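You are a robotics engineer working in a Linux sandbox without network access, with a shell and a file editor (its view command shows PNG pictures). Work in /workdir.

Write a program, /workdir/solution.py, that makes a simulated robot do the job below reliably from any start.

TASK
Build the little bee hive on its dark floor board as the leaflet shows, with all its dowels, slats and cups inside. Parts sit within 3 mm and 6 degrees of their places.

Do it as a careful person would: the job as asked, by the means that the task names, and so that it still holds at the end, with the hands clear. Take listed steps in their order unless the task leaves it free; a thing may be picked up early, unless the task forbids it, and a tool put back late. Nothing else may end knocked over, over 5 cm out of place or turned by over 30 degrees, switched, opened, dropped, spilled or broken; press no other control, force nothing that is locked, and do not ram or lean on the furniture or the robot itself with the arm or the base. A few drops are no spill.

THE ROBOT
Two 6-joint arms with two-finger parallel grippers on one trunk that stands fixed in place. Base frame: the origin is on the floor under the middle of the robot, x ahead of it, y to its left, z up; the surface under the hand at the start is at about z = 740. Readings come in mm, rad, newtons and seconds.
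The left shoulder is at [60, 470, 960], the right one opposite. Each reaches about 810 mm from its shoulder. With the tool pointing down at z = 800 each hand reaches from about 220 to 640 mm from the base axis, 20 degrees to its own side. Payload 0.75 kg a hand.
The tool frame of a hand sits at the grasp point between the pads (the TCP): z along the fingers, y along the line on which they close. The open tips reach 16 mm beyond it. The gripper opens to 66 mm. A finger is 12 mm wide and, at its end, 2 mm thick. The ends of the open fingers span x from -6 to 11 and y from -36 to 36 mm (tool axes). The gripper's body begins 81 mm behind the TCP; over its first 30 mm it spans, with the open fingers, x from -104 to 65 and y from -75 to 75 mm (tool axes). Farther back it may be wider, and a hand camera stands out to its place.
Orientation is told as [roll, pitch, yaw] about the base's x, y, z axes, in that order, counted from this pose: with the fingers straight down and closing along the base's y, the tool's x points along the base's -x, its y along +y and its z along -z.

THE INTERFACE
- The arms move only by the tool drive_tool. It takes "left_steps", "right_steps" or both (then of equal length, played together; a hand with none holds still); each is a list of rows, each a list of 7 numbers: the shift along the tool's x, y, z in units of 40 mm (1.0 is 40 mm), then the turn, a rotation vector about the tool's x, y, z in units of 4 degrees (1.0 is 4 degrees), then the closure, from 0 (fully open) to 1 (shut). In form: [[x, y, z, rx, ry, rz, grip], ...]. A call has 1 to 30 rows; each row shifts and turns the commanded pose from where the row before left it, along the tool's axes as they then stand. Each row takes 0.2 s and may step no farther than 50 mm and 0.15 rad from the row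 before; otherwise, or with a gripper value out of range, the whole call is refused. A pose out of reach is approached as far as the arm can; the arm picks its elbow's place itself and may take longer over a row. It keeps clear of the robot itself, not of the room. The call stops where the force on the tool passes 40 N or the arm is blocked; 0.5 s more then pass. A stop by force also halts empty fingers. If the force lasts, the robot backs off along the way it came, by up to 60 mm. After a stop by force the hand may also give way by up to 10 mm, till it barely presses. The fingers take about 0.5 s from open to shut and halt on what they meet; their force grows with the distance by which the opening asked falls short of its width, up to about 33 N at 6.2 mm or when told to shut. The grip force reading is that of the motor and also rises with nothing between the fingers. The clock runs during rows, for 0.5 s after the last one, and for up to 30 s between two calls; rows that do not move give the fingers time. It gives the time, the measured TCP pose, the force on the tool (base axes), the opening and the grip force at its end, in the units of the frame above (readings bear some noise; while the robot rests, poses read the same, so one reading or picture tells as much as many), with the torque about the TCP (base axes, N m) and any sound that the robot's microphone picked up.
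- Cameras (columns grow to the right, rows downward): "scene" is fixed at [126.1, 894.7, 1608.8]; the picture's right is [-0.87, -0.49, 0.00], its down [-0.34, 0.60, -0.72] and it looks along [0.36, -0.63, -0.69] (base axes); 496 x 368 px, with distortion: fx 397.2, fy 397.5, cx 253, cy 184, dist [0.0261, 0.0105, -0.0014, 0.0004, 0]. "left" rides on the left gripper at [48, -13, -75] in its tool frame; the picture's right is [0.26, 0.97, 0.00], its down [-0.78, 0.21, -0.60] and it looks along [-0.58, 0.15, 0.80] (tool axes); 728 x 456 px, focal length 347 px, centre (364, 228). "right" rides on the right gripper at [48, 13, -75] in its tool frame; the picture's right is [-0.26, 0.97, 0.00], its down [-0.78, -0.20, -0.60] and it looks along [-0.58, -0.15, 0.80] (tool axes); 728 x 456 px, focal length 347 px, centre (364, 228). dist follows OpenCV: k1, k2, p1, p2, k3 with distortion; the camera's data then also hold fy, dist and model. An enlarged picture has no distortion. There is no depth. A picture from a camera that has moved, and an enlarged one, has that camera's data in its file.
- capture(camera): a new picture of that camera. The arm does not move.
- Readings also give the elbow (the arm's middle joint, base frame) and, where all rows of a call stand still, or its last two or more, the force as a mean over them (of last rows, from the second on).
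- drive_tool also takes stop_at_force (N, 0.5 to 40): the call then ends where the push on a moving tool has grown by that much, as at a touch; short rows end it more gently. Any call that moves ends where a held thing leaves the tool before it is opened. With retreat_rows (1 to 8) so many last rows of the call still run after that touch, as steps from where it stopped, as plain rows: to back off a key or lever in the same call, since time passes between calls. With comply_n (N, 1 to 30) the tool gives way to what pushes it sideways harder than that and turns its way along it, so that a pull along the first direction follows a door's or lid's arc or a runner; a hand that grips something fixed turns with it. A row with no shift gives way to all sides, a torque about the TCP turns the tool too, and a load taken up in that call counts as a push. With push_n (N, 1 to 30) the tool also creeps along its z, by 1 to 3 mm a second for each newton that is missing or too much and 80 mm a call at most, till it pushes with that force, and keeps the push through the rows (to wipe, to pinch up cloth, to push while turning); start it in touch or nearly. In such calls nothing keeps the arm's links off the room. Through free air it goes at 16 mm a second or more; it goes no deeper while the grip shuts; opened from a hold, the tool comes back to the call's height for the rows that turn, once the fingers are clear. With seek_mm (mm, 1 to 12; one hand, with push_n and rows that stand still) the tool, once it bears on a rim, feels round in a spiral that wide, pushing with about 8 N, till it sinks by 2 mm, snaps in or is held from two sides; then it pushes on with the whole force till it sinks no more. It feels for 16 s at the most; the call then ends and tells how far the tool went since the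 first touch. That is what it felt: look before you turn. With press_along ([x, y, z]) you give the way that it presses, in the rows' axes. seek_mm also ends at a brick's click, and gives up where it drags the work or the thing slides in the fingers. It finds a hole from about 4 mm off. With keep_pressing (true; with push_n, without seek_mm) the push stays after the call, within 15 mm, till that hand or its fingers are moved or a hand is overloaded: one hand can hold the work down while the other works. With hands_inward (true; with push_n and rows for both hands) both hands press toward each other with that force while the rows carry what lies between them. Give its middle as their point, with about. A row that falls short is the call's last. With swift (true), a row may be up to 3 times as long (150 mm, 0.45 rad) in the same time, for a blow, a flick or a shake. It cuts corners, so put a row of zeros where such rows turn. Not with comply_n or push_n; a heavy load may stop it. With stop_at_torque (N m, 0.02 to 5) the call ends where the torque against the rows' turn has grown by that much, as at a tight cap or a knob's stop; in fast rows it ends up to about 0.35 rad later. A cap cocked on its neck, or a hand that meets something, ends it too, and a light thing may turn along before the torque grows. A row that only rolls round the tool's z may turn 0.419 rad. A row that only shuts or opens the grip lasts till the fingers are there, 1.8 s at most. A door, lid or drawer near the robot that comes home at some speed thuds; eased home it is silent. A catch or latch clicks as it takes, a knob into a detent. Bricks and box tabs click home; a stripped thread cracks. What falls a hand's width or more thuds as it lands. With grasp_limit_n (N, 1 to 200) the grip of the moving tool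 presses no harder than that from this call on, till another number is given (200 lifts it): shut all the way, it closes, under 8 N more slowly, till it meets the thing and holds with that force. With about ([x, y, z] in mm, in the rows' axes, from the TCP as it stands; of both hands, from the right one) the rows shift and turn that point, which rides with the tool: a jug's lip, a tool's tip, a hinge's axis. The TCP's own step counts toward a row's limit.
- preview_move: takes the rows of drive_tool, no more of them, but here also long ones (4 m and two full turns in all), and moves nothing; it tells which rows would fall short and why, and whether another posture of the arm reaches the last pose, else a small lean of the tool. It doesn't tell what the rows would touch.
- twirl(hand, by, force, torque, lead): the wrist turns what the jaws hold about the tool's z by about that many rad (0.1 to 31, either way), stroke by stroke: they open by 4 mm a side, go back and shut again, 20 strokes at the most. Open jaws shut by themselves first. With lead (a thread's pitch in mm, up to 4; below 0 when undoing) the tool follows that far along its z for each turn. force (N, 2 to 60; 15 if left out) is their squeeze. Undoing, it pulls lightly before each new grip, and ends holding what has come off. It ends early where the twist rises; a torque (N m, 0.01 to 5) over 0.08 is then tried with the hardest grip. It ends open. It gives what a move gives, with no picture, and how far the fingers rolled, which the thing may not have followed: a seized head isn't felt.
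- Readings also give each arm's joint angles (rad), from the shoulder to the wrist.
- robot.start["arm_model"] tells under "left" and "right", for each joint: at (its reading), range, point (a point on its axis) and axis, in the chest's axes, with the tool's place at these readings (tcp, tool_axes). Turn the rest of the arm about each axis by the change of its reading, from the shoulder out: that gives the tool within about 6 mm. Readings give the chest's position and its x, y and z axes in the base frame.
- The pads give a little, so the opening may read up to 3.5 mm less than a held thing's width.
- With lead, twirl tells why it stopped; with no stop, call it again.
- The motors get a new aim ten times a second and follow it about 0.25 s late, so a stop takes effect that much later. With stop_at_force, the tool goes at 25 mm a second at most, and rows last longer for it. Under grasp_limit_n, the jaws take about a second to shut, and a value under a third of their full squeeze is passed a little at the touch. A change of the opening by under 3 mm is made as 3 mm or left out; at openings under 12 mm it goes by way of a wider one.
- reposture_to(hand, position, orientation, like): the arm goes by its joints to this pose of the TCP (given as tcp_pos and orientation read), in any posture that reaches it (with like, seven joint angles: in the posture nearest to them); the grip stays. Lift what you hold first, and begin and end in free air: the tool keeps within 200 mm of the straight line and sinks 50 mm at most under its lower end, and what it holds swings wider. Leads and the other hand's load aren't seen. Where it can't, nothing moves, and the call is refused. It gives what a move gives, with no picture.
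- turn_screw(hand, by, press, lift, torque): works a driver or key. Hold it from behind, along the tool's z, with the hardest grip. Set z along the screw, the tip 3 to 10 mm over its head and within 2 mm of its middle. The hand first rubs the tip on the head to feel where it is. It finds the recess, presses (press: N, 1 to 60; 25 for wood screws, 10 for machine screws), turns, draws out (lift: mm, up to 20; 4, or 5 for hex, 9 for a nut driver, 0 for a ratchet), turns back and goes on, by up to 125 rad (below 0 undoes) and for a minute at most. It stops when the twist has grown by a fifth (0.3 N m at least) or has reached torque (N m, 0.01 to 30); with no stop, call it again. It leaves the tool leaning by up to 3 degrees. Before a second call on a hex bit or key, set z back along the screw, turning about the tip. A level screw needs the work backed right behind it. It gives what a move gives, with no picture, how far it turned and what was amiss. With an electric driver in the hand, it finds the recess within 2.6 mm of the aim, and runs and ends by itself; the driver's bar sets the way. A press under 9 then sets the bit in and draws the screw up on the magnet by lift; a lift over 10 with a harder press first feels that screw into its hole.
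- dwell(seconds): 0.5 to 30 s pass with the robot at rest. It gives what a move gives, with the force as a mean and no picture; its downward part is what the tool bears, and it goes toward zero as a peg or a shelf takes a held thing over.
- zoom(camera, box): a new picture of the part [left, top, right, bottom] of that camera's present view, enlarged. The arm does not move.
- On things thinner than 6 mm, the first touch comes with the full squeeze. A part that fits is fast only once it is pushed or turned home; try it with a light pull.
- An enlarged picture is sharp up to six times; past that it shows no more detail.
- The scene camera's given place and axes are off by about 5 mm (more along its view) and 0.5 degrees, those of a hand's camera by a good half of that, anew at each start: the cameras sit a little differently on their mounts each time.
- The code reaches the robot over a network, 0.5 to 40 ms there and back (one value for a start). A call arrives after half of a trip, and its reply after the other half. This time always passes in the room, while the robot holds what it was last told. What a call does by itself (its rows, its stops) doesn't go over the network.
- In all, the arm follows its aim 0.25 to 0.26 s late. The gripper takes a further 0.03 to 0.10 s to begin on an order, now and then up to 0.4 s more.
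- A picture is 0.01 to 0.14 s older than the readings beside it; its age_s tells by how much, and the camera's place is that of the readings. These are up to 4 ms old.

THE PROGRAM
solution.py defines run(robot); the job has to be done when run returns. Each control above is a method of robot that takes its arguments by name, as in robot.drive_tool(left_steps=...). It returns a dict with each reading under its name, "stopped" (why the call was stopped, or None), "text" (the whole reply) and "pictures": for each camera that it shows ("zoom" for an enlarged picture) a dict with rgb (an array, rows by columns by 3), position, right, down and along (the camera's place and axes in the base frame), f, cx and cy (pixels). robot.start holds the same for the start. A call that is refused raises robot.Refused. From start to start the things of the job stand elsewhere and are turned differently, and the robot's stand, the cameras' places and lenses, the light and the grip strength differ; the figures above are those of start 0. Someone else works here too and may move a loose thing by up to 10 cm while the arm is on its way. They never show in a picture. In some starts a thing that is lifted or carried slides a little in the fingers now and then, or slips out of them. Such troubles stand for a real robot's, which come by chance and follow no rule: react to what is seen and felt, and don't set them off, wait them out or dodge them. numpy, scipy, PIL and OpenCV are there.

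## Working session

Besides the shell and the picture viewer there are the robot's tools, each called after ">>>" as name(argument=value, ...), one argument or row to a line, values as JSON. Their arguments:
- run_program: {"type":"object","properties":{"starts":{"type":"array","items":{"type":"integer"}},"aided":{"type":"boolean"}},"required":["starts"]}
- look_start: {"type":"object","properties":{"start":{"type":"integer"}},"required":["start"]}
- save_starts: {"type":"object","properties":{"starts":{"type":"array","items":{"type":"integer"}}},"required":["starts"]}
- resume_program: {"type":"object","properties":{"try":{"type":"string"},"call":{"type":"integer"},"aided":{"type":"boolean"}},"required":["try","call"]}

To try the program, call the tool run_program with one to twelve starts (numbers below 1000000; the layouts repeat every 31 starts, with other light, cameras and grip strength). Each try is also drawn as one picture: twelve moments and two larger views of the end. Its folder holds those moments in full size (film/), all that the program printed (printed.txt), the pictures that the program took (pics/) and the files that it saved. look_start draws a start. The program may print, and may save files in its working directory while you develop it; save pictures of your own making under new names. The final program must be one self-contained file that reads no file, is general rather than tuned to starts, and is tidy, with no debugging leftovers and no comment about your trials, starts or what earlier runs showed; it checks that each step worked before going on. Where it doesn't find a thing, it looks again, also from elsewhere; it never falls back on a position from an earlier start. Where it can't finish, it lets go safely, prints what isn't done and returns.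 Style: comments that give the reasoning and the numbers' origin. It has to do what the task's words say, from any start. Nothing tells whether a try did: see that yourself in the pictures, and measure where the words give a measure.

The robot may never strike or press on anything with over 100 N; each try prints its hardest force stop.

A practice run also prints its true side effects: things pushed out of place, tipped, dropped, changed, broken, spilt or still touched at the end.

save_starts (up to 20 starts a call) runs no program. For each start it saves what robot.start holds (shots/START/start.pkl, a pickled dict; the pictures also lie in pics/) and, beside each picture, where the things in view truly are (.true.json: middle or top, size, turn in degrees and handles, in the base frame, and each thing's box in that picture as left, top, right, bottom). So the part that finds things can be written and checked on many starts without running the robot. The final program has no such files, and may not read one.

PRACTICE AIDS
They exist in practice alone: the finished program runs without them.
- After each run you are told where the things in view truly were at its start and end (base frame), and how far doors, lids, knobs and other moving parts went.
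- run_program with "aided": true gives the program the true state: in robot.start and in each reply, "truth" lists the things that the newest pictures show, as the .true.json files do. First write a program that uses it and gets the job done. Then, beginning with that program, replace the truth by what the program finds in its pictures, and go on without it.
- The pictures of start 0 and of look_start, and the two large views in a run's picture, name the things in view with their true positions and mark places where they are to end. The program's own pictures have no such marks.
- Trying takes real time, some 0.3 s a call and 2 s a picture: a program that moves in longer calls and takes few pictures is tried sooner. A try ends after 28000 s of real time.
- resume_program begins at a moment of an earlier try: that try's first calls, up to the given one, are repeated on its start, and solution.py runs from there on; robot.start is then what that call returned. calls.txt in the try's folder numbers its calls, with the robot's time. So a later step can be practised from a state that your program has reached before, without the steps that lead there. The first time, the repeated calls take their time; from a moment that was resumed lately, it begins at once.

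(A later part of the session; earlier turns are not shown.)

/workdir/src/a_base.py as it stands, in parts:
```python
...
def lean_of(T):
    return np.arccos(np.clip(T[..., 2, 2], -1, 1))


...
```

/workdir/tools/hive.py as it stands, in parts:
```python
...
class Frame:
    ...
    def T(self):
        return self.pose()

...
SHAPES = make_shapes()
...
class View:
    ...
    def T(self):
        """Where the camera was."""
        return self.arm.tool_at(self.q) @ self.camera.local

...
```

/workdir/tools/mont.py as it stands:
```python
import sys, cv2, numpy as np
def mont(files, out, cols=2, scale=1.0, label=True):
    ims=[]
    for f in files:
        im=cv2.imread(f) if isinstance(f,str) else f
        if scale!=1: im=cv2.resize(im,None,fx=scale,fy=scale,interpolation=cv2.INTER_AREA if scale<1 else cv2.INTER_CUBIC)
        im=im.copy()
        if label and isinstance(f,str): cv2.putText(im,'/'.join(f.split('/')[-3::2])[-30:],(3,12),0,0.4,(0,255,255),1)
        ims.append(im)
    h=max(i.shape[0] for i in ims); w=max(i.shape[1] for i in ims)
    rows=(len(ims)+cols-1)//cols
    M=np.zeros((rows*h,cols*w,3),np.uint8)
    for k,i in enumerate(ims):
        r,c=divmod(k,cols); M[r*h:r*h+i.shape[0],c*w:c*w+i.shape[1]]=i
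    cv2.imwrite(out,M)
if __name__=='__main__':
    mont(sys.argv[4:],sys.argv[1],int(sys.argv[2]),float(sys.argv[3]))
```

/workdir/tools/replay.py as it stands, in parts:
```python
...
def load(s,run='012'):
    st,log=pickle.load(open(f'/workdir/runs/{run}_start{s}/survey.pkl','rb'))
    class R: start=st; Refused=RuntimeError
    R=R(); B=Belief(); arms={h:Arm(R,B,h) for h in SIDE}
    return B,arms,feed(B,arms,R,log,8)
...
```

```bash
cd /workdir && cat src/j_job.py
```

```text
# ---------------------------------------------------------------------------------------------
# The job
# ---------------------------------------------------------------------------------------------

class Seat:
    """How a kind of part goes into its place, which is depth mm below the rim.

    The hand can't be aimed as finely as most parts fit.  So the part comes down off centre and
    leaning (degrees: its +x and its +y side are lower), with its low edge surely inside, and is
    swept across till that edge catches.  A move is x, y, the lowest corner's height over the rim
    and a turn in degrees; the first free ones are made without pressing, which in free air would
    pull the soft arm 2 to 3 mm aside.  Each way can be mirrored in x and y.  The part is looked at
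    from over, starts within so many mm of its aim, and is let go let_go mm above its place.  With
    stir, one that still stands on the rim is led round in circles.
    """

    def __init__(self, depth, moves, lean=(0, 0), mirrors=((1, 1),), free=0, over=None, let_go=0, within=2.2,
                 stir=False):
        self.depth, self.free, self.let_go, self.within, self.stir = depth, free, let_go, within, stir
        self.over = over or (0, 0, depth + 20)
        self.ways = [(turn(1, rad(lean[0] * x)) @ turn(0, rad(-lean[1] * y)), np.multiply(moves, (x, y, 1, rad(x * y))))
                     for x, y in mirrors]


CORNERS = list(itertools.product((1, -1), repeat=2))
DOWEL_DEPTH = 13.3
PUSH, FRICTION = 3.5, 0.7       # how hard a part is pressed down, and what it then takes to drag it along
# The dowels' chamfers find their holes from 2 mm off, so dowels and boxes go straight down.
BOX, DOWEL = (Seat(depth, [(0, 0, -4, 0)], free=1, within=1.4, stir=True) for depth in (30 - DOWEL_DEPTH, DOWEL_DEPTH))
SEATS = dict(
    nest=BOX, brood=BOX, honey=BOX, dowel=DOWEL,
    # The plate is laid against the wall first.  It drops the last 17 mm: no finger fits behind it.
    plate=Seat(26, [(-4, -4, 3, 0), (3.5, -4, 3, 0), (3.5, -4, 0, 0), (3, 4, -1, 0), (2, 1, -2, 0)], (-3, 4),
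               CORNERS[:2], free=2, over=(-12, 0, 46), let_go=17),
    # A slat's low end finds its notch, then the notch's end; then the high end is swung into its own.
    slat=Seat(9, [(-4.5, -4.5, 0, 0), (-4.5, 2, -2, 1.2), (3.5, 0, -4, 1.4), (2, 2.5, -5, -1.4), (1, 1, -5, -0.3)],
              (2, 10), CORNERS),
    cup=Seat(7, [(-2.2, -2.2, 0, 0), (2.5, 2.5, -1, 0), (1, 1, -2, 0)], (5, 5), CORNERS, over=(0, 0, 52), stir=True),
    lid=Seat(LID_PLUG, [(-4, -4, 0, 0), (3.5, -3, -2, 0), (2, 4, -3, 0), (1, 1, -3, 0)], (1.4, 1.4), CORNERS),
    bung=Seat(14, [(-2, -2, 0, 0), (2.5, 2.5, -1, 0), (1, 1, -2, 0)], (5, 5), CORNERS, within=1.8, stir=True))


def dowels(box, height):
    return [("dowel", box, (x, y, height - DOWEL_DEPTH)) for x, y in HOLES[::-1]]


STACK = ("floor", "nest", "brood", "honey", "lid")
STEPS = [*dowels("floor", FLOOR_H), ("nest", "floor", (0, 0, FLOOR_H)), ("plate", "nest", (-83, 0, 4)),
         *[("slat", "nest", (0, y, NEST_H - 9)) for y in NOTCHES], *dowels("nest", NEST_H),
         ("brood", "nest", (0, 0, NEST_H)), *dowels("brood", BROOD_H), ("honey", "brood", (0, 0, BROOD_H)),
         *[("cup", "honey", (x, y, HONEY_FLOOR - 7)) for x, y in CUP_SEATS],
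         ("lid", "honey", (0, 0, HONEY_H - LID_PLUG)), ("bung", "lid", (0, 0, LID_TOP - 14.5))]


class Fitting:
    """Puts the part that an arm holds into its place, which is local on the parent."""

    def __init__(self, worker, arm, parent, local):
        self.worker, self.arm, self.part, self.parent, self.local = worker, arm, arm.held, parent, local
        self.seat, self.floor, self.belief = SEATS[self.part.kind], worker.all("floor")[0], worker.belief
        cloud = self.part.shape.cloud
        self.foot = cloud[cloud[:, 2] < 4] * [1, 1, 0] @ local[:3, :3].T       # in the parent's axes
        self.spin = pose(local[:3, :3])

    def place(self):
        return self.parent.T @ pose(p=self.local[:3, 3])

    def tool(self, x=0, y=0, z=0, yaw=0, lean=np.eye(4)):
        return self.place() @ upright(x, y, z, yaw) @ lean @ self.spin @ inv(self.part.local)

    def now(self):
        """The part's pose against its place."""
        return inv(self.place()) @ self.part.T @ inv(self.spin)

    def height(self):
        return apply(self.now(), self.foot)[:, 2].max()

    def press(self, poses, push=-PUSH * UP):
        self.arm.follow(np.vstack([self.arm.line(a, b, 2) for a, b in zip(poses, poses[1:])]), push, onward=True)

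    def sweep(self, start, way):
        """Makes the moves of a way.  All but the last, which eases off, also pull against the friction."""
        poses, across = [start, *self.poses(way)], way[1][:, :2]
        steps = np.diff(across, axis=0, prepend=across[:1]) @ self.place()[:3, :2].T
        pulls = FRICTION * steps / np.maximum(norm(steps, axis=1, keepdims=True), 1)
        pulls[-1] = 0
        for k, pull in enumerate(pulls):
            self.press(poses[k:k + 2], PUSH * (pull - UP) * (k >= self.seat.free))
            fitting_note(self, "  move")
        return poses[-1]

    def poses(self, way, above=0):
        lean, moves = way
        rim = self.seat.depth - apply(lean, self.foot)[:, 2].min()
        return [self.tool(x, y, rim + z + above, yaw, lean) for x, y, z, yaw in moves]

    def ways(self):
        """The ways that the arm can take, those with the most room first.  Sweeping toward the robot is
        liked better: the pressing arm gives that way, and a box dragged there can be pushed back."""
        arm, relief, rated = self.arm, self.worker.relief([self.part]), []
        for way in self.seat.ways:
            T = np.array(self.poses(way) + self.poses(way, 15)[:1])
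            room = min(relief.headroom(T, finger_cloud(arm.gap), 2).min(), relief.headroom(T, BODY_CLOUD, 6).min())
            rating = min(slack(arm.joints_for(T)).min(), 0.2) + min(room, 5) / 50
            if room > -4:
                rated.append((rating + 0.06 * (way[1][0, 0] > 0), way))
        rated.sort(key=lambda entry: -entry[0])
        note(" ways", np.array([r for r, _ in rated]) * 100)
        if not rated:
            raise Trouble("the %s has turned in the fingers, and the hand has no room" % self.part.kind)
        return [way for rating, way in rated if rating > min(0.1, rated[0][0] - 0.05)]

    def attempt(self, way):
        arm, seat = self.arm, self.seat
        arm.go(self.poses(way, 15)[0])
        for k in range(5):
            arm.approach(self.poses(way, 3)[0])
            if k == 0:
                self.worker.look_in_hand(arm, 0.2)
            start, corners = self.poses(way, 3)[0], self.foot @ self.spin[:3, :3]
            fitting_note(self, "rim", start)
            miss = apply(self.part.T, corners) - apply(start @ self.part.local, corners)
            if norm(miss[:, :2], axis=1).max() < seat.within:
                break
        swept, inside = self.sweep(start, way), self.tool(z=max(seat.depth - 3, seat.let_go))
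        fitting_note(self, "swept")
        self.press([swept, inside])
        fitting_note(self, "in")
        for r in (2.5, 4, 5.5) if seat.stir else ():
            if self.now()[2, 3] > seat.depth - 2.5:
                self.press([inside, *(self.tool(*p) for p in ring(r, seat.depth - 1, 8)[[*range(8), 0]]), inside])
                fitting_note(self, "stirred")
        if self.now()[2, 3] < seat.depth - 1.5:
            self.press([inside, self.tool(z=seat.let_go)])
        self.worker.shake()
        self.worker.look_in_hand(arm, 1.0)
        fitting_note(self, "home")
        return self.height() < seat.let_go + min((seat.depth - seat.let_go) / 2, 5) and norm(self.now()[:2, 3]) < 3.5

    def centre(self):
        """A box has some play on its dowels, which mustn't add up from level to level: it is nudged
        till it stands square over the floor board."""
        aim, last = np.zeros(3), self.tool()
        for _ in range(8):
            T = inv(self.floor.T) @ self.part.T @ inv(self.spin)
            off = np.r_[T[:2, 3], yaw_of(T)]
            note(" centre", off * [1, 1, 57.3], "aim", aim * [1, 1, 57.3])
            if norm(off * [1, 1, 70]) < 1:
                break
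            aim = np.clip(aim - 0.7 * off, [-3, -3, -0.03], [3, 3, 0.03])
            self.press([last, last := self.tool(*aim[:2], 0, aim[2])], 0)

    def check(self):
        """Looks at the part after letting go, in doubt from other sides too; tells whether it sits.  A picture
        tells little along its rays, so it is the height that counts: the rim guides the rest.  Each view
        has its say by the number of edge points that fit the seated part better than one astray."""
        part, worker, views, support = self.part, self.worker, [], 0
        size = np.ptp(part.shape.points, axis=0)
        play = spread([0.8, 0.8, 0.3], [0.15, 0.15, 0.5] if size.max() > 100 else 1.5)
        self.local, self.spin = self.local @ inv(self.spin), np.eye(4)      # it looks the same without that turn
        for k in range(3):
            self.belief.put(part, self.parent, self.local, spread(0, 0))
            arm = worker.go_to_see([part], apply(part.T, (0, 0, size[2] / 2)), max(150, 1.5 * size.max()), views)
            views.append(worker.look(arm, [part])[0])
            before, count = self.belief.save(), worker.expected(part, views[-1])
            free = worker.refit(views[-1], part, spread([1.5, 1.5, 3 + self.seat.let_go / 2], 3))
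            fitting_note(self, "as left %.2f" % free)
            astray, left = self.height() > 2.5 or norm(self.now()[:2, 3]) > 4.5, self.belief.save()
            self.belief.restore(before)
            seated = worker.refit(views[-1], part, play)
            support += count * (max(seated, free * (not astray), 0.3) - max(free * astray - 0.03, 0.55))
            fitting_note(self, "as seated %.2f support %.0f" % (seated, support))
            sits = support > (0 if k else 4)
            if not (sits and seated):
                self.belief.restore(left)
            if sits or k and support < -20:
                break
        part.lost = not (sits or free)
        return sits

    def run(self):
        arm, seat = self.arm, self.seat
        self.worker.travel(arm, self.tool(*seat.over))
        self.worker.look_in_hand(arm, 0.4)
        if self.floor.lost:
            raise Trouble("the hive isn't where it was")
        for k in range(5):
            ways = self.ways()
            if self.attempt(ways[k % len(ways)]):
                if seat is BOX:
                    self.centre()
                self.worker.let_go(arm, self.parent)
                return self.check()
            arm.go(shift(z=seat.depth + 12 - self.now()[2, 3]) @ arm.tool.T, 8)
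        raise Trouble("the %s doesn't go in" % self.part.kind)


class Builder(Worker):
    def choose(self, kind, goal, lift):
        """Of like parts, the one that is easy to take now and would be hard to get at later."""
        rounds = itertools.count()
        while not (loose := [part for part in self.all(kind) if not part.built]):
            if next(rounds) == 3:
                raise Impasse("no %s can be found" % kind)
            self.look_round()
        hive = apply(self.all("floor")[0].T, grid(-80, 80, -80, 80, 0, 140, 1000))

        def cost(part):
            try:
                now = plan_leg(self, part, goal, lift, 1).cost
            except Trouble:
                now = 100
            later = Relief([hive, *pieces_of(other for other in self.parts if other is not part)])
            later = Stances(list(self.arms.values()), HANDLING[kind], part.T[None], later).cost.min()
            return now - min(later, 25) * (kind == "dowel")

        return min(loose, key=cost) if len(loose) > 1 else loose[0]

    def put_aside(self, arm):
        """Stands the held part on the nearest free spot that suits the grasp as it now is.  If it has
        turned too far in the fingers for that, it is let down leaning, and drops the last bit."""
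        part, how, turns, relief = arm.held, arm.how, HANDLING[arm.held.kind].turns, self.relief([arm.held])
        spots, tight = (x[:100000 // len(turns)] for x in free_spots(self, part, relief))
        spots, tight = (spots[:, None] @ turns).reshape(-1, 4, 4), np.repeat(tight, len(turns))
        tight = tight + norm(spots[:, :3, 3] - part.T[:3, 3], axis=1) / 200
        for stance in (np.eye(4), pose(rot(2, -yaw_of(part.T)) @ part.T[:3, :3])):
            tips = apply(stance @ inv(part.local), how.fingers) - 1.5 * UP
            low = np.vstack([tips, apply(stance, part.shape.cloud)])[:, 2].min()
            ends = spots @ shift(z=-low) @ stance
            cost = awkwardness(arm, how.fingers, ends @ inv(part.local), relief, 30) + tight
            if np.isfinite(cost).any():
                self.set_down(arm, ends[np.argmin(cost)])
                return
        raise Trouble("there is no room to set the %s down" % part.kind)

    def recover(self):
        """After trouble: gets the hand empty and clear, and makes sure how the part then stands."""
        arm = self.working
        if arm.held and arm.gap < arm.how.width - 4:        # it has slipped out
            self.belief.put(arm.held, None, self.relief([arm.held]).settle(arm.held.T, arm.held.shape), spread(0, 0))
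            arm.held.lost, arm.held = True, None
        if not arm.held and arm.grip == 1:
            self.release(arm, arm.gap + 14)
        self.rise(arm)
        if part := arm.held:
            self.put_aside(arm)
            self.search(part, anew=True)

    def persist(self, work, tries):
        """Does a piece of work till it says that it is done; it is told how often it has gone wrong."""
        setbacks, trouble = 0, None
        for _ in range(tries):
            try:
                if trouble:
                    self.recover()
                    trouble = None
                for lost in [part for part in self.parts if part.lost]:
                    self.search(lost)
                if work(setbacks):
                    return
            except Impasse:
                raise
            except Trouble as error:
                note("TROUBLE", error)
                setbacks, trouble = setbacks + 1, error
        raise trouble or Trouble("it didn't come right in %d tries" % tries)

    def stand_up(self, chance):
        """Does one leg toward standing a toppled part up; tells whether there was one to do.  A part that
        no hand can get at has to wait: the things round it may yet be taken away."""
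        for part in self.parts:
            if part.toppled and (plan := plan_righting(self, part, chance)):
                leg, T = plan
                note("LEG", part.kind, leg.arm.hand, "Righting", "cost %.0f lean %.0f > %.0f" % (leg.cost, *np.degrees([lean_of(T), lean_of(leg.end)])), "tilts", -np.degrees(np.arcsin([(T @ leg.grasp)[2, 0], (leg.end @ leg.grasp)[2, 0]])), T[:3, 3], leg.end[:3, 3])
                self.lay(part, T)
                self.pick(part, leg)
                self.set_down(leg.arm, leg.end)
                self.search(part, anew=True)
                return True
        return False

    def put_in(self, kind, base, at):
        parent, seat, part = self.all(base)[0], SEATS[kind], None

        def move(setbacks):
            nonlocal part
            goal, lift = parent.T @ shift(*at) @ shift(z=seat.let_go), seat.over[2] - seat.let_go
            if part not in self.parts or part.toppled:
                part = self.choose(kind, goal, lift)
            if self.stand_up(setbacks):
                return False
            leg = plan_leg(self, part, goal, lift, chance=setbacks)
            note("LEG", kind, leg.arm.hand, leg.final, "tilt %.0f" % np.degrees(np.arcsin(-leg.grasp[2, 0])), part.T[:3, 3], leg.end[:3, 3])
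            local = shift(z=-seat.let_go) @ inv(parent.T) @ leg.end
            self.pick(part, leg)
            save_note(self, "picked", (part, leg, parent, local))
            if leg.final:
                part.built = Fitting(self, leg.arm, parent, local).run()
            else:
                self.set_down(leg.arm, leg.end)
            return part.built

        self.persist(move, 18)

    def nudge(self, boxes, floor, arm, touch, way):
        """Pushes the first box along.  The hand is aimed at where the box should be, and presses a little
        harder each time, since the arm is softer than the box's friction.  It stops 1.4 mm early: the
        fingertips stand out 0.9 mm more than their corners tell, and the joints break free in jerks."""
        def tool(ahead):
            return pose(p=ahead * along) @ boxes[0].T @ touch

        along = boxes[0].T[:3, :2] @ way[:2]
        self.take_turn(arm)
        arm.ask_gap(0)
        self.travel(arm, tool(-30))
        self.look(arm)
        arm.go(tool(-12))
        self.look(arm)
        if floor.lost:
            raise Trouble("the hive isn't where it was")
        lack = max(lacking(boxes, floor, way), 0)
        note(" start", *misfits(boxes, floor), "lack %.1f" % lack)
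        arm.follow(arm.line(arm.tool.T, tool(0), 3))
        for force in np.arange(1.5, 18, 0.4):       # the whole stack slides at about 14 N
            arm.follow(arm.joints_for(tool(lack)[None]), force * along, onward=True)
            note("  push %.1f" % force, deg6(between(tool(0), arm.tool.T)), "F", arm.force)
            if between(tool(lack), arm.tool.T)[:3] @ along > -1.4:
                break
        x, y, spin = lack * way
        boxes[0].local = boxes[0].local @ upright(x, y, 0, spin / LEVER)
        self.belief.loosen(boxes[0], spread([0.7, 0.7, 0], [0, 0, 0.5]))
        arm.go(tool(-30), 10)

    def inspect(self, floor, boxes):
        """Looks at the stack twice with each hand: what one side's pictures get amiss, the other's undo."""
        self.shake()
        for hand in (self.working, self.other(self.working)):
            self.working, views = hand, []
            for _ in range(2):
                arm = self.go_to_see([floor, *boxes[:3]], (floor.T + boxes[-1].T)[:3, 3] / 2, 330, views)
                views.append(self.look(arm)[0])
        note("MISFIT", *misfits(boxes, floor))
        if floor.lost:
            raise Trouble("the hive isn't where it was")

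    def square_up(self):
        """Each box has about 2 mm of play on its dowels, and fitting the later parts pushes it about.
        So the lowest box that is off is nudged back, till all stand square over the floor board:
        within half the 3 mm allowed, since what lies in a box has a play of its own."""
        floor, *boxes = [part for kind in STACK for part in self.all(kind) if part.built]
        rounds = itertools.count()

        def improve(_):
            self.inspect(floor, boxes)
            for k, misfit in enumerate(misfits(boxes, floor)):
                if norm(misfit) > 1.5 and (plan := plan_nudge(self, boxes[k:], floor)) and next(rounds) < 7:
                    self.nudge(boxes[k:], floor, *plan)
                    return False
            return True

        self.persist(improve, 12)
        return {box.kind: norm(misfit[:2]) for box, misfit in zip(boxes, misfits(boxes, floor))}

    def finish(self):
        """Leaves both hands empty and clear of the work."""
        def withdraw(_):
            self.recover()
            for arm in (self.working, self.other(self.working)):
                self.park(arm)
            return True

        for part in self.parts:
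            part.lost = False
        self.persist(withdraw, 3)


def run(robot):
    builder, steps = Builder(robot), list(STEPS)
    try:
        builder.survey()
        checkpoint_note(builder, steps)
        while steps:
            if steps[0][0] in ("brood", "lid"):     # the small parts have just pushed their box about
                builder.square_up()
            builder.put_in(*steps[0])
            del steps[0]
            checkpoint_note(builder, steps)
        astray = [kind for kind, off in builder.square_up().items() if off > 3]
        print("Not done: bringing the %s within 3 mm." % " and ".join(astray) if astray else "The hive is built.")
    except Trouble as trouble:
        note("FAILED", trouble)
        left = ["%s on the %s" % step[:2] for step in steps] + ["squaring up the stack"]
        print("Stopped, as %s.  Not done: %s." % (trouble, ", ".join(left)))
    try:
        builder.finish()
    except Trouble as trouble:
        print("Not done: clearing the hands away, as %s." % trouble)
```

```bash
cd /workdir && cat tools/dev.py tools/job_dev.py tools/notes.py tools/dry.py | head -220; ls tools; ls runs | tail -5; nproc
```

```text
import sys,os,time,json,pickle
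os.environ.setdefault('OMP_NUM_THREADS','1'); sys.path.insert(0,'/workdir/tools')
import numpy as np, cv2
from hive import *
import hive as hv
from mont import mont
np.set_printoptions(precision=2,suppress=True,linewidth=190)
KIND={'nest box':'nest','brood box':'brood','honey box':'honey','hive lid':'lid','hive dowel':'dowel','entrance plate':'plate','bamboo slat':'slat','feeder cup':'cup','vent bung':'bung','hive floor':'floor','slat rest':'rest','dowel block':'tray'}
def tpose(t):
    k=KIND.get(t['name']); c=t['centre']
    P=upright(c[0],c[1],t['foot_top_z'][0],rad(t['yaw']+90))
    return k,P@shift({'nest':5,'plate':7.5,'floor':7.5}.get(k,0))
def truth(s):
    T={}
    for c in ['scene','left','right']:
        for t in json.load(open(f'/workdir/shots/{s%31}/pics/000_{c}.true.json'))['things']: T[(t['name'],tuple(t['centre']))]=t
    return [x for x in map(tpose,T.values()) if x[0]]
def deg6(x): return np.r_[x[:3],np.degrees(x[3:])]
def draw(fit,scale=1,im=None):
    view=fit.view
    if im is None:
        im=view.rgb[:,:,::-1].copy(); im[view.robot>0]=im[view.robot>0]*.7+np.array([50,0,0])
        if scale!=1: im=cv2.resize(im,None,fx=scale,fy=scale,interpolation=cv2.INTER_CUBIC)
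    for e in fit.edges:
        for (u,v),h in zip(e.uv,e.hits()):
            cv2.circle(im,(int(((u+.5)*scale-.5)*16),int(((v+.5)*scale-.5)*16)),14,(0,255,0) if h>.4 else (255,0,255),-1,cv2.LINE_AA,4)
    return im
class Rec:
    """records all replies"""
    def __init__(s,robot): s.r=robot; s.start=robot.start; s.Refused=robot.Refused; s.log=[]
    def __getattr__(s,n):
        def f(**k):
            r=getattr(s.r,n)(**k); s.log.append((n,k,r)); return r
        return f
class Play:
    def __init__(s,start,log): s.start=start; s.log=list(log); s.Refused=RuntimeError
    def __getattr__(s,n):
        def f(**k):
            m,_,r=s.log.pop(0); assert m==n,(m,n); return r
        return f
def startno(): return int(os.getcwd().split('start')[-1].split('_')[0])
np.set_printoptions(precision=1,suppress=True,linewidth=190,floatmode='fixed')
class Count:
    """counts calls; logs stops, sounds and the truth"""
    def __init__(s,robot): s.r=robot; s.start=robot.start; s.Refused=robot.Refused; s.known={}; s.limit=1e9
    def __getattr__(s,n):
        if n.startswith('__'): raise AttributeError(n)
        def f(**k):
            if hv.CALLS[0]>s.limit: raise RuntimeError('too many calls')
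            r=getattr(s.r,n)(**k); hv.CALLS[0]+=1; hv.CALLS[1]=r.get('clock',hv.CALLS[1])
            extra=[l for l in r['text'].split('\n') if l.strip() and l.split(':')[0] not in s.start and not l.startswith(('left_','right_','chest','clock'))]
            if n not in('capture','zoom') and (r['stopped'] or 'out of reach' in r['text'] or any('sound' in l or 'hear' in l or 'thud' in l or 'click' in l for l in extra) or n!='drive_tool' or 'push_n' in k): note('   REPLY',r['stopped'],' | '.join(extra)[:400])
            pickle.dump((hv.CALLS[0],n,k,{a:({c:{x:y for x,y in p.items() if x!='rgb'} for c,p in b.items()} if a=='pictures' else b) for a,b in r.items() if a not in('text','truth')}),open('replies.pkl','ab'))
            if n=='capture' and r.get('truth'): pickle.dump((hv.CALLS[0],r['truth']),open('truth.pkl','ab'))
            return r
        return f
def setup(robot):
    hv.LOG=open('log.txt','w'); os.makedirs('see',exist_ok=True); os.makedirs('ck',exist_ok=True); hv.PICS='see'; hv.SAVE[0]=checkpoint; return Count(robot)
def bind(w,R):
    w.robot=R
    for a in w.arms.values(): a.robot=R
class Slim(pickle.Pickler):
    def persistent_id(s,o):
        if isinstance(o,Shape):
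            for k,v in SHAPES.items():
                if v is o: return k
class Fat(pickle.Unpickler):
    def persistent_load(s,k): return SHAPES[k]
def checkpoint(w,tag='',extra=None):
    R=w.robot; bind(w,None)
    if tag is None: smooth=extra.smooth; extra.smooth=None
    with open('ck/%s%04d.pkl'%('v' if tag is None else '',hv.CALLS[0]),'wb') as f: Slim(f).dump((w,hv.CALLS,extra))
    bind(w,R)
    if tag is None: extra.smooth=smooth
    else: note('CHECKPOINT',tag,'t=%.0f cpu=%.0f'%(hv.CALLS[1],time.process_time()))
def resume(R,path):
    w,c,extra=Fat(open(path,'rb')).load(); hv.CALLS[:]=c; bind(w,R)
    if isinstance(extra,View): extra.smooth=cv2.GaussianBlur(extra.rgb.astype(np.float32),(0,0),0.8)
    return w,extra
def unpickle(path):
    out=[]
    with open(path,'rb') as f:
        while True:
            try: out.append(pickle.load(f))
            except EOFError: return out
import sys; sys.path.insert(0,'/workdir/tools')
from dev import *
import traceback
def run(robot):
    try:
        hv.run(setup(robot))
    except Exception:
        note(traceback.format_exc())

import pickle
LOG=None; PICS=None; CALLS=[0,0.]; TAG=['']; MOVES=[]; SAVE=[None]
np.set_printoptions(precision=1,suppress=True,linewidth=190,floatmode='fixed')
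def deg6(x): return np.r_[x[:3],np.degrees(x[3:])]
def note(*a):
    if LOG: print('%d'%CALLS[0],*a,file=LOG,flush=True)
def move_note(arm,path,aims,pushes,onward):
    if LOG: pickle.dump(dict(call=CALLS[0],hand=arm.hand,path=np.array(path),aims=np.array(aims),push=pushes,onward=onward,q=arm.q,way=arm.way,learnt=arm.lag.x.copy(),load=arm.how.kg if arm.held else 0,at=apply(arm.held.local,(0,0,20)) if arm.held else None,force=arm.force),open('moves.pkl','ab'))
def save_note(w,tag,extra=None):
    if SAVE[0]: SAVE[0](w,tag,extra)
def fitting_note(f,tag,T=None):
    off=untwist(f.now() if T is None else f.now()@inv(inv(f.place())@T@f.part.local@inv(f.spin)))
    note(' '+tag,deg6(off),'F',f.arm.force,'h %.1f'%f.height())
def state_note(w,view):
    import sys
    f=sys._getframe(2)
    if f.f_code.co_name=='look_in_hand': f=f.f_back
    TAG[0]=f.f_code.co_name
    if SAVE[0]: SAVE[0](w,None,view)
def picture_note(view,fit,seen):
    note('  see',TAG[0],' '.join('%s%.0f/%d'%(p.kind[:2],100*q,n) for p,(q,n) in seen.items() if n>5))
    if PICS:
        im=view.rgb[:,:,::-1].copy()
        for e in fit.edges if fit else ():
            for (u,v),h in zip(e.uv,e.hits()): cv2.circle(im,(int(u*16),int(v*16)),14,(0,255,0) if h>.4 else (255,0,255),-1,cv2.LINE_AA,4)
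        cv2.putText(im,'%d %s'%(CALLS[0],TAG[0]),(4,450),0,.6,(0,255,255),2); cv2.imwrite('%s/%04d.jpg'%(PICS,CALLS[0]),im,[cv2.IMWRITE_JPEG_QUALITY,88])
def checkpoint_note(w,tasks):
    k=len(STEPS)-1-len(tasks)
    if k<0: note('PARTS',' '.join(p.kind for p in w.parts))
    save_note(w,'survey' if k<0 else 'step %d'%k)
    if hasattr(w.robot,'limit'): w.robot.limit=CALLS[0]+500
"""dry run on a perfect robot without pictures"""
import sys,traceback; sys.path.insert(0,'/workdir/tools')
from dev import *
st,log=pickle.load(open('/workdir/runs/013_start0/survey.pkl','rb'))
class R: start=st; Refused=RuntimeError
def drive(self,aims,*a,**k):
    self.q=self.wanted; self.suppose(self.q); hv.CALLS[0]+=1; hv.CALLS[1]+=len(aims)*.2+.5
def set_grip(self,gap,**k): self.gap=gap or self.expect
Arm.drive=drive; Arm.set_grip=set_grip
class Dry(Builder):
    def look(self,arm,tag='',skip=()): hv.CALLS[0]+=1; return None,{p:(.9,99) for p in self.parts}
    def refit(self,*a): return .9
    def __init__(s,r): super().__init__(r); Arm.fly=lambda a,path,onward=False,stride=0:a.follow(path)
    def recover(self): raise Exception('recover '+str(LAST[0]))
    def pick(self,part,leg):
        leg.arm.expect=HANDLING[part.kind].width-1; leg.arm.gap=HANDLING[part.kind].opening
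        self.txt+=leg.arm.hand[0].upper()+'%.0f'%np.degrees(np.arcsin(-leg.grasp[2,0])); super().pick(part,leg)
LAST=[None]; n0=hv.note
def nt(*a):
    if a[0]=='TROUBLE': LAST[0]=str(a[1])+' '+' '.join(l.split(',')[1]+l.split(',')[2] for l in traceback.format_exc().split('\n') if 'File' in l)
    n0(*a)
hv.note=nt
if __name__=='__main__':
  for s in map(int,sys.argv[1:]):
    if len(sys.argv)==2: hv.LOG=open('/tmp/dry.txt','w'); hv.move_note=lambda *a:None
    b=Dry(R()); t=time.time(); hv.CALLS[:]=0,0; b.txt=''
    L,b.area=pickle.load(open(f'/workdir/shots/layout{s}.pkl','rb'))
    for k,T in L: b.parts.append(Part(b.belief,k,None,T,spread(1,1)))
    b.home=b.all("floor")[0].T[:3,3]
    for a in b.arms.values():
        a.q=a.joints_for(a.polar(*PARKED)); a.suppose(a.q); a.open_view=v=View(st['pictures'][a.hand],a); b.working=a
        for piece in fingers(66): v.paint_robot(apply(inv(a.camera.local),piece),v.f/110)
    try:
        for step in STEPS: b.txt+=' '+step[0][:2]; b.put_in(*step)
    except Exception as e: b.txt+=' '+str(e)+('' if 'recover' in str(e) else traceback.format_exc())
    print(s,'%.0fs'%(time.time()-t),hv.CALLS[0],'%.0f'%hv.CALLS[1],b.txt,flush=True)
__pycache__
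armfit.py
att.py
build.py
cam.py
cup_dev.py
dbg.py
dev.py
dry.py
ed.py
final.py
fit.py
hive.py
job_dev.py
kin.py
lagdata.py
lg.sh
meas.py
mont.py
nl.sh
notes.py
nstat.py
pics.py
plan_test.py
plot.py
plot2.py
pshapes.py
replay.py
score.py
selfhit.py
shapefit.py
sq_dev.py
sqlog.py
stock_test.py
sum.sh
survey_test.py
sv.py
tourfit.py
tr.py
x_dev.py
036_start26
036_start27
036_start28
036_start29
036_start30
2
```

```bash
cd /workdir && export OMP_NUM_THREADS=1 && (time python3 tools/dry.py 0 1 2 3 > /tmp/d1.txt 2>&1 &  python3 tools/dry.py 5 7 9 13 > /tmp/d2.txt 2>&1; wait); cat /tmp/d1.txt /tmp/d2.txt | cut -c1-400; cat tools/x_dev.py | head -60; python3 - <<'E'
import sys; sys.path.insert(0,'tools')
from dev import *
for k in ('dowel','cup','bung','plate'):
    s=SHAPES[k]; print(k,s.middle,[ (np.round(T[:3,3],1), round(np.degrees(lean_of(T)))) for T in s.stances])
E
```

```text
0 1s 21 24  doL35 'NoneType' object has no attribute 'T'Traceback (most recent call last):
  File "/workdir/tools/dry.py", line 34, in <module>
    for step in STEPS: b.txt+=' '+step[0][:2]; b.put_in(*step)
                                               ~~~~~~~~^^^^^^^
  File "/workdir/tools/hive.py", line 2195, in put_in
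    self.persist(move, 18)
    ~~~~~~~~~~~~^^^^^^^^^^
  File "/workdir/tools/hive.py", line 2151, in persist
    if work(setbacks):
       ~~~~^^^^^^^^^^
  File "/workdir/tools/hive.py", line 2190, in move
    part.built = Fitting(self, leg.arm, parent, local).run()
                 ~~~~~~~~~~~~~~~~~~~~~~~~~~~~~~~~~~~~~~~~~^^
  File "/workdir/tools/hive.py", line 2085, in run
    return self.check()
           ~~~~~~~~~~^^
  File "/workdir/tools/hive.py", line 2057, in check
    before, count = self.belief.save(), worker.expected(part, views[-1])
                                        ~~~~~~~~~~~~~~~^^^^^^^^^^^^^^^^^
  File "/workdir/tools/hive.py", line 1163, in expected
    back = inv(view.T)
               ^^^^^^
AttributeError: 'NoneType' object has no attribute 'T'

1 1s 21 23  doL10 'NoneType' object has no attribute 'T'Traceback (most recent call last):
  File "/workdir/tools/dry.py", line 34, in <module>
    for step in STEPS: b.txt+=' '+step[0][:2]; b.put_in(*step)
                                               ~~~~~~~~^^^^^^^
  File "/workdir/tools/hive.py", line 2195, in put_in
    self.persist(move, 18)
    ~~~~~~~~~~~~^^^^^^^^^^
  File "/workdir/tools/hive.py", line 2151, in persist
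    if work(setbacks):
       ~~~~^^^^^^^^^^
  File "/workdir/tools/hive.py", line 2190, in move
    part.built = Fitting(self, leg.arm, parent, local).run()
                 ~~~~~~~~~~~~~~~~~~~~~~~~~~~~~~~~~~~~~~~~~^^
  File "/workdir/tools/hive.py", line 2085, in run
    return self.check()
           ~~~~~~~~~~^^
  File "/workdir/tools/hive.py", line 2057, in check
    before, count = self.belief.save(), worker.expected(part, views[-1])
                                        ~~~~~~~~~~~~~~~^^^^^^^^^^^^^^^^^
  File "/workdir/tools/hive.py", line 1163, in expected
    back = inv(view.T)
               ^^^^^^
AttributeError: 'NoneType' object has no attribute 'T'

2 1s 21 22  doL10 'NoneType' object has no attribute 'T'Traceback (most recent call last):
  File "/workdir/tools/dry.py", line 34, in <module>
    for step in STEPS: b.txt+=' '+step[0][:2]; b.put_in(*step)
                                               ~~~~~~~~^^^^^^^
  File "/workdir/tools/hive.py", line 2195, in put_in
    self.persist(move, 18)
    ~~~~~~~~~~~~^^^^^^^^^^
  File "/workdir/tools/hive.py", line 2151, in persist
    if work(setbacks):
       ~~~~^^^^^^^^^^
  File "/workdir/tools/hive.py", line 2190, in move
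    part.built = Fitting(self, leg.arm, parent, local).run()
                 ~~~~~~~~~~~~~~~~~~~~~~~~~~~~~~~~~~~~~~~~~^^
  File "/workdir/tools/hive.py", line 2085, in run
    return self.check()
           ~~~~~~~~~~^^
  File "/workdir/tools/hive.py", line 2057, in check
    before, count = self.belief.save(), worker.expected(part, views[-1])
                                        ~~~~~~~~~~~~~~~^^^^^^^^^^^^^^^^^
  File "/workdir/tools/hive.py", line 1163, in expected
    back = inv(view.T)
               ^^^^^^
AttributeError: 'NoneType' object has no attribute 'T'

3 1s 21 29  doR20 'NoneType' object has no attribute 'T'Traceback (most recent call last):
  File "/workdir/tools/dry.py", line 34, in <module>
    for step in STEPS: b.txt+=' '+step[0][:2]; b.put_in(*step)
                                               ~~~~~~~~^^^^^^^
  File "/workdir/tools/hive.py", line 2195, in put_in
    self.persist(move, 18)
    ~~~~~~~~~~~~^^^^^^^^^^
  File "/workdir/tools/hive.py", line 2151, in persist
    if work(setbacks):
       ~~~~^^^^^^^^^^
  File "/workdir/tools/hive.py", line 2190, in move
    part.built = Fitting(self, leg.arm, parent, local).run()
                 ~~~~~~~~~~~~~~~~~~~~~~~~~~~~~~~~~~~~~~~~~^^
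  File "/workdir/tools/hive.py", line 2085, in run
    return self.check()
           ~~~~~~~~~~^^
  File "/workdir/tools/hive.py", line 2057, in check
    before, count = self.belief.save(), worker.expected(part, views[-1])
                                        ~~~~~~~~~~~~~~~^^^^^^^^^^^^^^^^^
  File "/workdir/tools/hive.py", line 1163, in expected
    back = inv(view.T)
               ^^^^^^
AttributeError: 'NoneType' object has no attribute 'T'

5 1s 21 23  doL20 'NoneType' object has no attribute 'T'Traceback (most recent call last):
  File "/workdir/tools/dry.py", line 34, in <module>
    for step in STEPS: b.txt+=' '+step[0][:2]; b.put_in(*step)
                                               ~~~~~~~~^^^^^^^
  File "/workdir/tools/hive.py", line 2195, in put_in
    self.persist(move, 18)
    ~~~~~~~~~~~~^^^^^^^^^^
  File "/workdir/tools/hive.py", line 2151, in persist
    if work(setbacks):
       ~~~~^^^^^^^^^^
  File "/workdir/tools/hive.py", line 2190, in move
    part.built = Fitting(self, leg.arm, parent, local).run()
                 ~~~~~~~~~~~~~~~~~~~~~~~~~~~~~~~~~~~~~~~~~^^
  File "/workdir/tools/hive.py", line 2085, in run
    return self.check()
           ~~~~~~~~~~^^
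  File "/workdir/tools/hive.py", line 2057, in check
    before, count = self.belief.save(), worker.expected(part, views[-1])
                                        ~~~~~~~~~~~~~~~^^^^^^^^^^^^^^^^^
  File "/workdir/tools/hive.py", line 1163, in expected
    back = inv(view.T)
               ^^^^^^
AttributeError: 'NoneType' object has no attribute 'T'

7 1s 21 22  doL28 'NoneType' object has no attribute 'T'Traceback (most recent call last):
  File "/workdir/tools/dry.py", line 34, in <module>
    for step in STEPS: b.txt+=' '+step[0][:2]; b.put_in(*step)
                                               ~~~~~~~~^^^^^^^
  File "/workdir/tools/hive.py", line 2195, in put_in
    self.persist(move, 18)
    ~~~~~~~~~~~~^^^^^^^^^^
  File "/workdir/tools/hive.py", line 2151, in persist
    if work(setbacks):
       ~~~~^^^^^^^^^^
  File "/workdir/tools/hive.py", line 2190, in move
    part.built = Fitting(self, leg.arm, parent, local).run()
                 ~~~~~~~~~~~~~~~~~~~~~~~~~~~~~~~~~~~~~~~~~^^
  File "/workdir/tools/hive.py", line 2085, in run
    return self.check()
           ~~~~~~~~~~^^
  File "/workdir/tools/hive.py", line 2057, in check
    before, count = self.belief.save(), worker.expected(part, views[-1])
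                                        ~~~~~~~~~~~~~~~^^^^^^^^^^^^^^^^^
  File "/workdir/tools/hive.py", line 1163, in expected
    back = inv(view.T)
               ^^^^^^
AttributeError: 'NoneType' object has no attribute 'T'

9 1s 21 23  doL35 'NoneType' object has no attribute 'T'Traceback (most recent call last):
  File "/workdir/tools/dry.py", line 34, in <module>
    for step in STEPS: b.txt+=' '+step[0][:2]; b.put_in(*step)
                                               ~~~~~~~~^^^^^^^
  File "/workdir/tools/hive.py", line 2195, in put_in
    self.persist(move, 18)
    ~~~~~~~~~~~~^^^^^^^^^^
  File "/workdir/tools/hive.py", line 2151, in persist
    if work(setbacks):
       ~~~~^^^^^^^^^^
  File "/workdir/tools/hive.py", line 2190, in move
    part.built = Fitting(self, leg.arm, parent, local).run()
                 ~~~~~~~~~~~~~~~~~~~~~~~~~~~~~~~~~~~~~~~~~^^
  File "/workdir/tools/hive.py", line 2085, in run
    return self.check()
           ~~~~~~~~~~^^
  File "/workdir/tools/hive.py", line 2057, in check
    before, count = self.belief.save(), worker.expected(part, views[-1])
                                        ~~~~~~~~~~~~~~~^^^^^^^^^^^^^^^^^
  File "/workdir/tools/hive.py", line 1163, in expected
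    back = inv(view.T)
               ^^^^^^
AttributeError: 'NoneType' object has no attribute 'T'

13 1s 21 23  doR10 'NoneType' object has no attribute 'T'Traceback (most recent call last):
  File "/workdir/tools/dry.py", line 34, in <module>
    for step in STEPS: b.txt+=' '+step[0][:2]; b.put_in(*step)
                                               ~~~~~~~~^^^^^^^
  File "/workdir/tools/hive.py", line 2195, in put_in
    self.persist(move, 18)
    ~~~~~~~~~~~~^^^^^^^^^^
  File "/workdir/tools/hive.py", line 2151, in persist
    if work(setbacks):
       ~~~~^^^^^^^^^^
  File "/workdir/tools/hive.py", line 2190, in move
    part.built = Fitting(self, leg.arm, parent, local).run()
                 ~~~~~~~~~~~~~~~~~~~~~~~~~~~~~~~~~~~~~~~~~^^
  File "/workdir/tools/hive.py", line 2085, in run
    return self.check()
           ~~~~~~~~~~^^
  File "/workdir/tools/hive.py", line 2057, in check
    before, count = self.belief.save(), worker.expected(part, views[-1])
                                        ~~~~~~~~~~~~~~~^^^^^^^^^^^^^^^^^
  File "/workdir/tools/hive.py", line 1163, in expected
    back = inv(view.T)
               ^^^^^^
AttributeError: 'NoneType' object has no attribute 'T'

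import sys; sys.path.insert(0,'/workdir/tools')
from dev import *
def run(robot):
    R=setup(robot); b=hv.Builder(R)
    np.set_printoptions(precision=3)
    def to(q,show=True):
        q=np.array(q); arm.follow(arm.rows_between(arm.q,q,25))
        if show: print(arm.hand,q,'->',arm.q-q,'F',arm.force.round(),arm.tool.T[:3,3].round())
    arm=b.arms['right']
    for w,roll in ((-.5,2.73),(-.5,0)):
        to([w,0.3,1.2,0,1.5,0.5],0); to([w,0.6,0.6,-.16,1.8,roll],0); to([w,0.9,0.4,-.16,1.85,roll],0)
        to([w,1.135,0.391,-.162,1.875,roll]); to([w,1.181,0.38,-.16,1.814,roll]); to([w,0.9,0.5,-.16,1.85,roll],0)
    to([-.5,0.3,1.2,0,1.5,0],0)
    arm=b.arms['left']
    for w,roll in ((.55,2.73),(-.034,2.73)):
        to([w,0.3,1.2,0,1.5,0.5],0); to([w,0.6,0.6,-.16,1.8,roll],0); to([w,0.9,0.4,-.16,1.85,roll],0)
        to([w,1.135,0.391,-.162,1.875,roll]); to([w,1.16,0.385,-.16,1.845,roll]); to([w,1.181,0.38,-.16,1.814,roll])
        if w<0:
            r=robot.capture(camera='left'); cv2.imwrite('l.png',r['pictures']['left']['rgb'][:,:,::-1])
            print(robot.dwell(seconds=2)['text'])
        to([w,0.9,0.5,-.16,1.85,roll],0)
dowel [ 0.0  0.0 15.0] [(array([0.0, 0.0, 0.0]), 0), (array([-15.0,   0.0,   5.0]), 90)]
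cup [ 0.0  0.0 13.0] [(array([0.0, 0.0, 0.0]), 0), (array([-13.0,   0.0,  14.0]), 90), (array([-0.0,  0.0, 26.0]), 180)]
bung [ 0.0  0.0 13.0] [(array([0.0, 0.0, 0.0]), 0), (array([-13.0,   0.0,  12.0]), 90), (array([-12.4,   0.0,   6.8]), 72), (array([-0.0,  0.0, 26.0]), 180)]
plate [-7.5  0.0 25.0] [(array([0.0, 0.0, 0.0]), 0), (array([-25.0,   0.0,   2.5]), 90), (array([22.1,  0.0,  1.6]), 41), (array([18.2,  0.0, 26.4]), 119)]
real	0m3.586s
user	0m3.079s
sys	0m0.416s
```

```bash
cd /workdir && grep -n "CHECKPOINT\|TROUBLE\|LEG\|FOUND\|FAILED" runs/036_start127/log.txt | head -90; ls runs/036_start127
```

```text
104:70 CHECKPOINT survey t=72 cpu=21
105:70 LEG dowel right True tilt 20 [313.6 -76.7 740.0] [507.7 -50.8 756.8]
116:82 CHECKPOINT picked t=108 cpu=22
137:98 CHECKPOINT step 0 t=129 cpu=22
138:98 LEG dowel left True tilt 10 [414.7  96.9 740.0] [506.9  89.1 756.8]
150:113 CHECKPOINT picked t=155 cpu=23
170:128 CHECKPOINT step 1 t=174 cpu=24
171:128 LEG nest left True tilt 20 [612.7 235.5 739.9] [552.1  19.3 770.0]
180:137 CHECKPOINT picked t=186 cpu=24
213:161 CHECKPOINT step 2 t=215 cpu=25
214:161 LEG plate left True tilt 10 [410.8 360.2 740.0] [468.2  19.4 791.0]
223:170 CHECKPOINT picked t=225 cpu=25
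247:189 CHECKPOINT step 3 t=250 cpu=26
248:189 LEG slat right False tilt 10 [ 410.8 -149.4  752.0] [343.5 -33.1 740.0]
258:201 CHECKPOINT picked t=281 cpu=33
263:209 LEG slat left True tilt 20 [341.9 -34.2 740.0] [552.6  56.3 821.3]
277:226 CHECKPOINT picked t=323 cpu=34
301:245 CHECKPOINT step 4 t=351 cpu=35
302:245 LEG slat right True tilt 46 [ 400.2 -190.5  752.0] [551.0  20.5 821.2]
312:255 CHECKPOINT picked t=369 cpu=35
336:274 CHECKPOINT step 5 t=397 cpu=36
337:274 LEG slat right True tilt 35 [ 389.4 -231.1  751.9] [550.3 -18.2 821.3]
346:283 CHECKPOINT picked t=410 cpu=36
370:302 CHECKPOINT step 6 t=438 cpu=37
371:302 LEG dowel left True tilt 35 [357.8 338.6 740.0] [505.0 -52.5 817.1]
381:313 CHECKPOINT picked t=459 cpu=38
383:314 TROUBLE the left arm was stopped: stopped in row 7 (left hand): the held thing left the tool; the commanded pose is now the measured one
468:390 LEG dowel left True tilt 35 [426.0 423.0 739.9] [505.1 -52.8 817.1]
471:392 TROUBLE something isn't where it was
526:465 LEG dowel left True tilt 35 [425.9 423.1 739.9] [505.1 -52.6 817.1]
538:475 CHECKPOINT picked t=683 cpu=49
558:490 CHECKPOINT step 7 t=703 cpu=50
559:490 LEG dowel left True tilt 10 [337.3 260.5 740.0] [507.1  87.7 816.9]
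568:499 CHECKPOINT picked t=715 cpu=50
588:514 CHECKPOINT step 8 t=733 cpu=51
621:555 LEG brood left True tilt 20 [569.7 453.0 739.8] [551.4  19.0 830.2]
630:565 CHECKPOINT picked t=820 cpu=54
653:581 CHECKPOINT step 9 t=845 cpu=55
763:732 FAILED no dowel can be found
calls.txt
ck
film
film.png
log.txt
moves.pkl
pics
printed.txt
replies.pkl
see
solution.py
```

```bash
cd /workdir && sed -i 's/    def refit(self,\*a): return .9/    def refit(self,*a): return .9\n    def expected(self,*a): return 99/' tools/dry.py && export OMP_NUM_THREADS=1 && (time (python3 tools/dry.py 0 1 2 3 > /tmp/d1.txt 2>&1 &  python3 tools/dry.py 5 7 9 13 > /tmp/d2.txt 2>&1; wait)); cat /tmp/d1.txt /tmp/d2.txt | cut -c1-400 | head -40; python3 -c "
import json;d=json.load(open('shots/0/pics/000_scene.true.json'));print(d['things'][0]); print([t for t in d['things'] if 'dowel' in t['name']][:2])"; cat runs/036_start127/printed.txt | head
```

```text
0 36s 443 575  doL35 doL10 neL10 plL0 slL20 slL35 slR10L10 doL10 doL10 brL10 doL20 doL20 hoR50 cuR10L10 cuR10L10 liR10L10 buL10
1 33s 428 572  doL10 doL10 neL10 plL20 slL28 slL35 slR10L10 doL10 doL10 brL10 doL20 doL20 hoR41 cuR10L10 cuR10L10 liR50 buL20
2 55s 474 640  doL10 doL10 neL10 plL10 slR10L10 slR10L10 slR10L10 doL10 doL10 brL10 doL20 doL20 hoR50 cuR10L10 cuR10L10 liR10L10 buL10
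3 30s 417 552  doR20 doL10 neL20 plL10 slR10L28 slR41 slR35 doL35 doL10 brL20 doL35 doL10 hoR35 cuR10L28 cuR41 liR41 buL35
5 36s 446 593  doL20 doL10 neL10 plL10 slR10L10 slR10L20 slR46 doL20 doL10 brL10 doL20 doL10 hoR35 cuR20L10 cuR10L20 liR46 buL20
7 34s 445 582  doL28 doL10 neL41 plL10 slL35 slR10L20 slR46 doL28 doL10 brL10 doL28 doL10 hoR10R50 cuR20L28 cuR10L28 liR54 buL28
9 29s 415 519  doL35 doL10 neL10 plL10 slL20 slL20 slR10L10 doL10 doL10 brL10 doL10 doL20 hoR50 cuL35 cuR10L10 liR54 buL35
13 22s 417 544  doR10 doL10 neL20 plL10 slR10L20 slR35 slR20 doR20 doL10 brL10 doL28 doL10 hoR10R20 cuL28 cuR28 liR28 buL28
{'name': 'nest box', 'centre': [560.0, 358.0, 770.0], 'size': [160.0, 170.0, 60.0], 'yaw': -83.0, 'tilt': 0, 'foot_top_z': [740.0, 800.0], 'box': [168, 199, 249, 273]}
[{'name': 'hive dowel', 'centre': [295.0, 409.0, 755.0], 'size': [10.0, 10.0, 30.0], 'yaw': 66.0, 'tilt': 0, 'foot_top_z': [740.0, 770.0], 'box': [290, 291, 295, 300]}, {'name': 'hive dowel', 'centre': [354.0, 120.0, 755.0], 'size': [10.0, 10.0, 30.0], 'yaw': -124.0, 'tilt': 0, 'foot_top_z': [740.0, 770.0], 'box': [315, 205, 319, 214]}]
Stopped, as no dowel can be found.  Not done: dowel on the brood, dowel on the brood, honey on the brood, cup on the honey, cup on the honey, lid on the honey, bung on the lid, squaring up the stack.
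real	2m35.041s
user	4m31.302s
sys	0m3.491s
```

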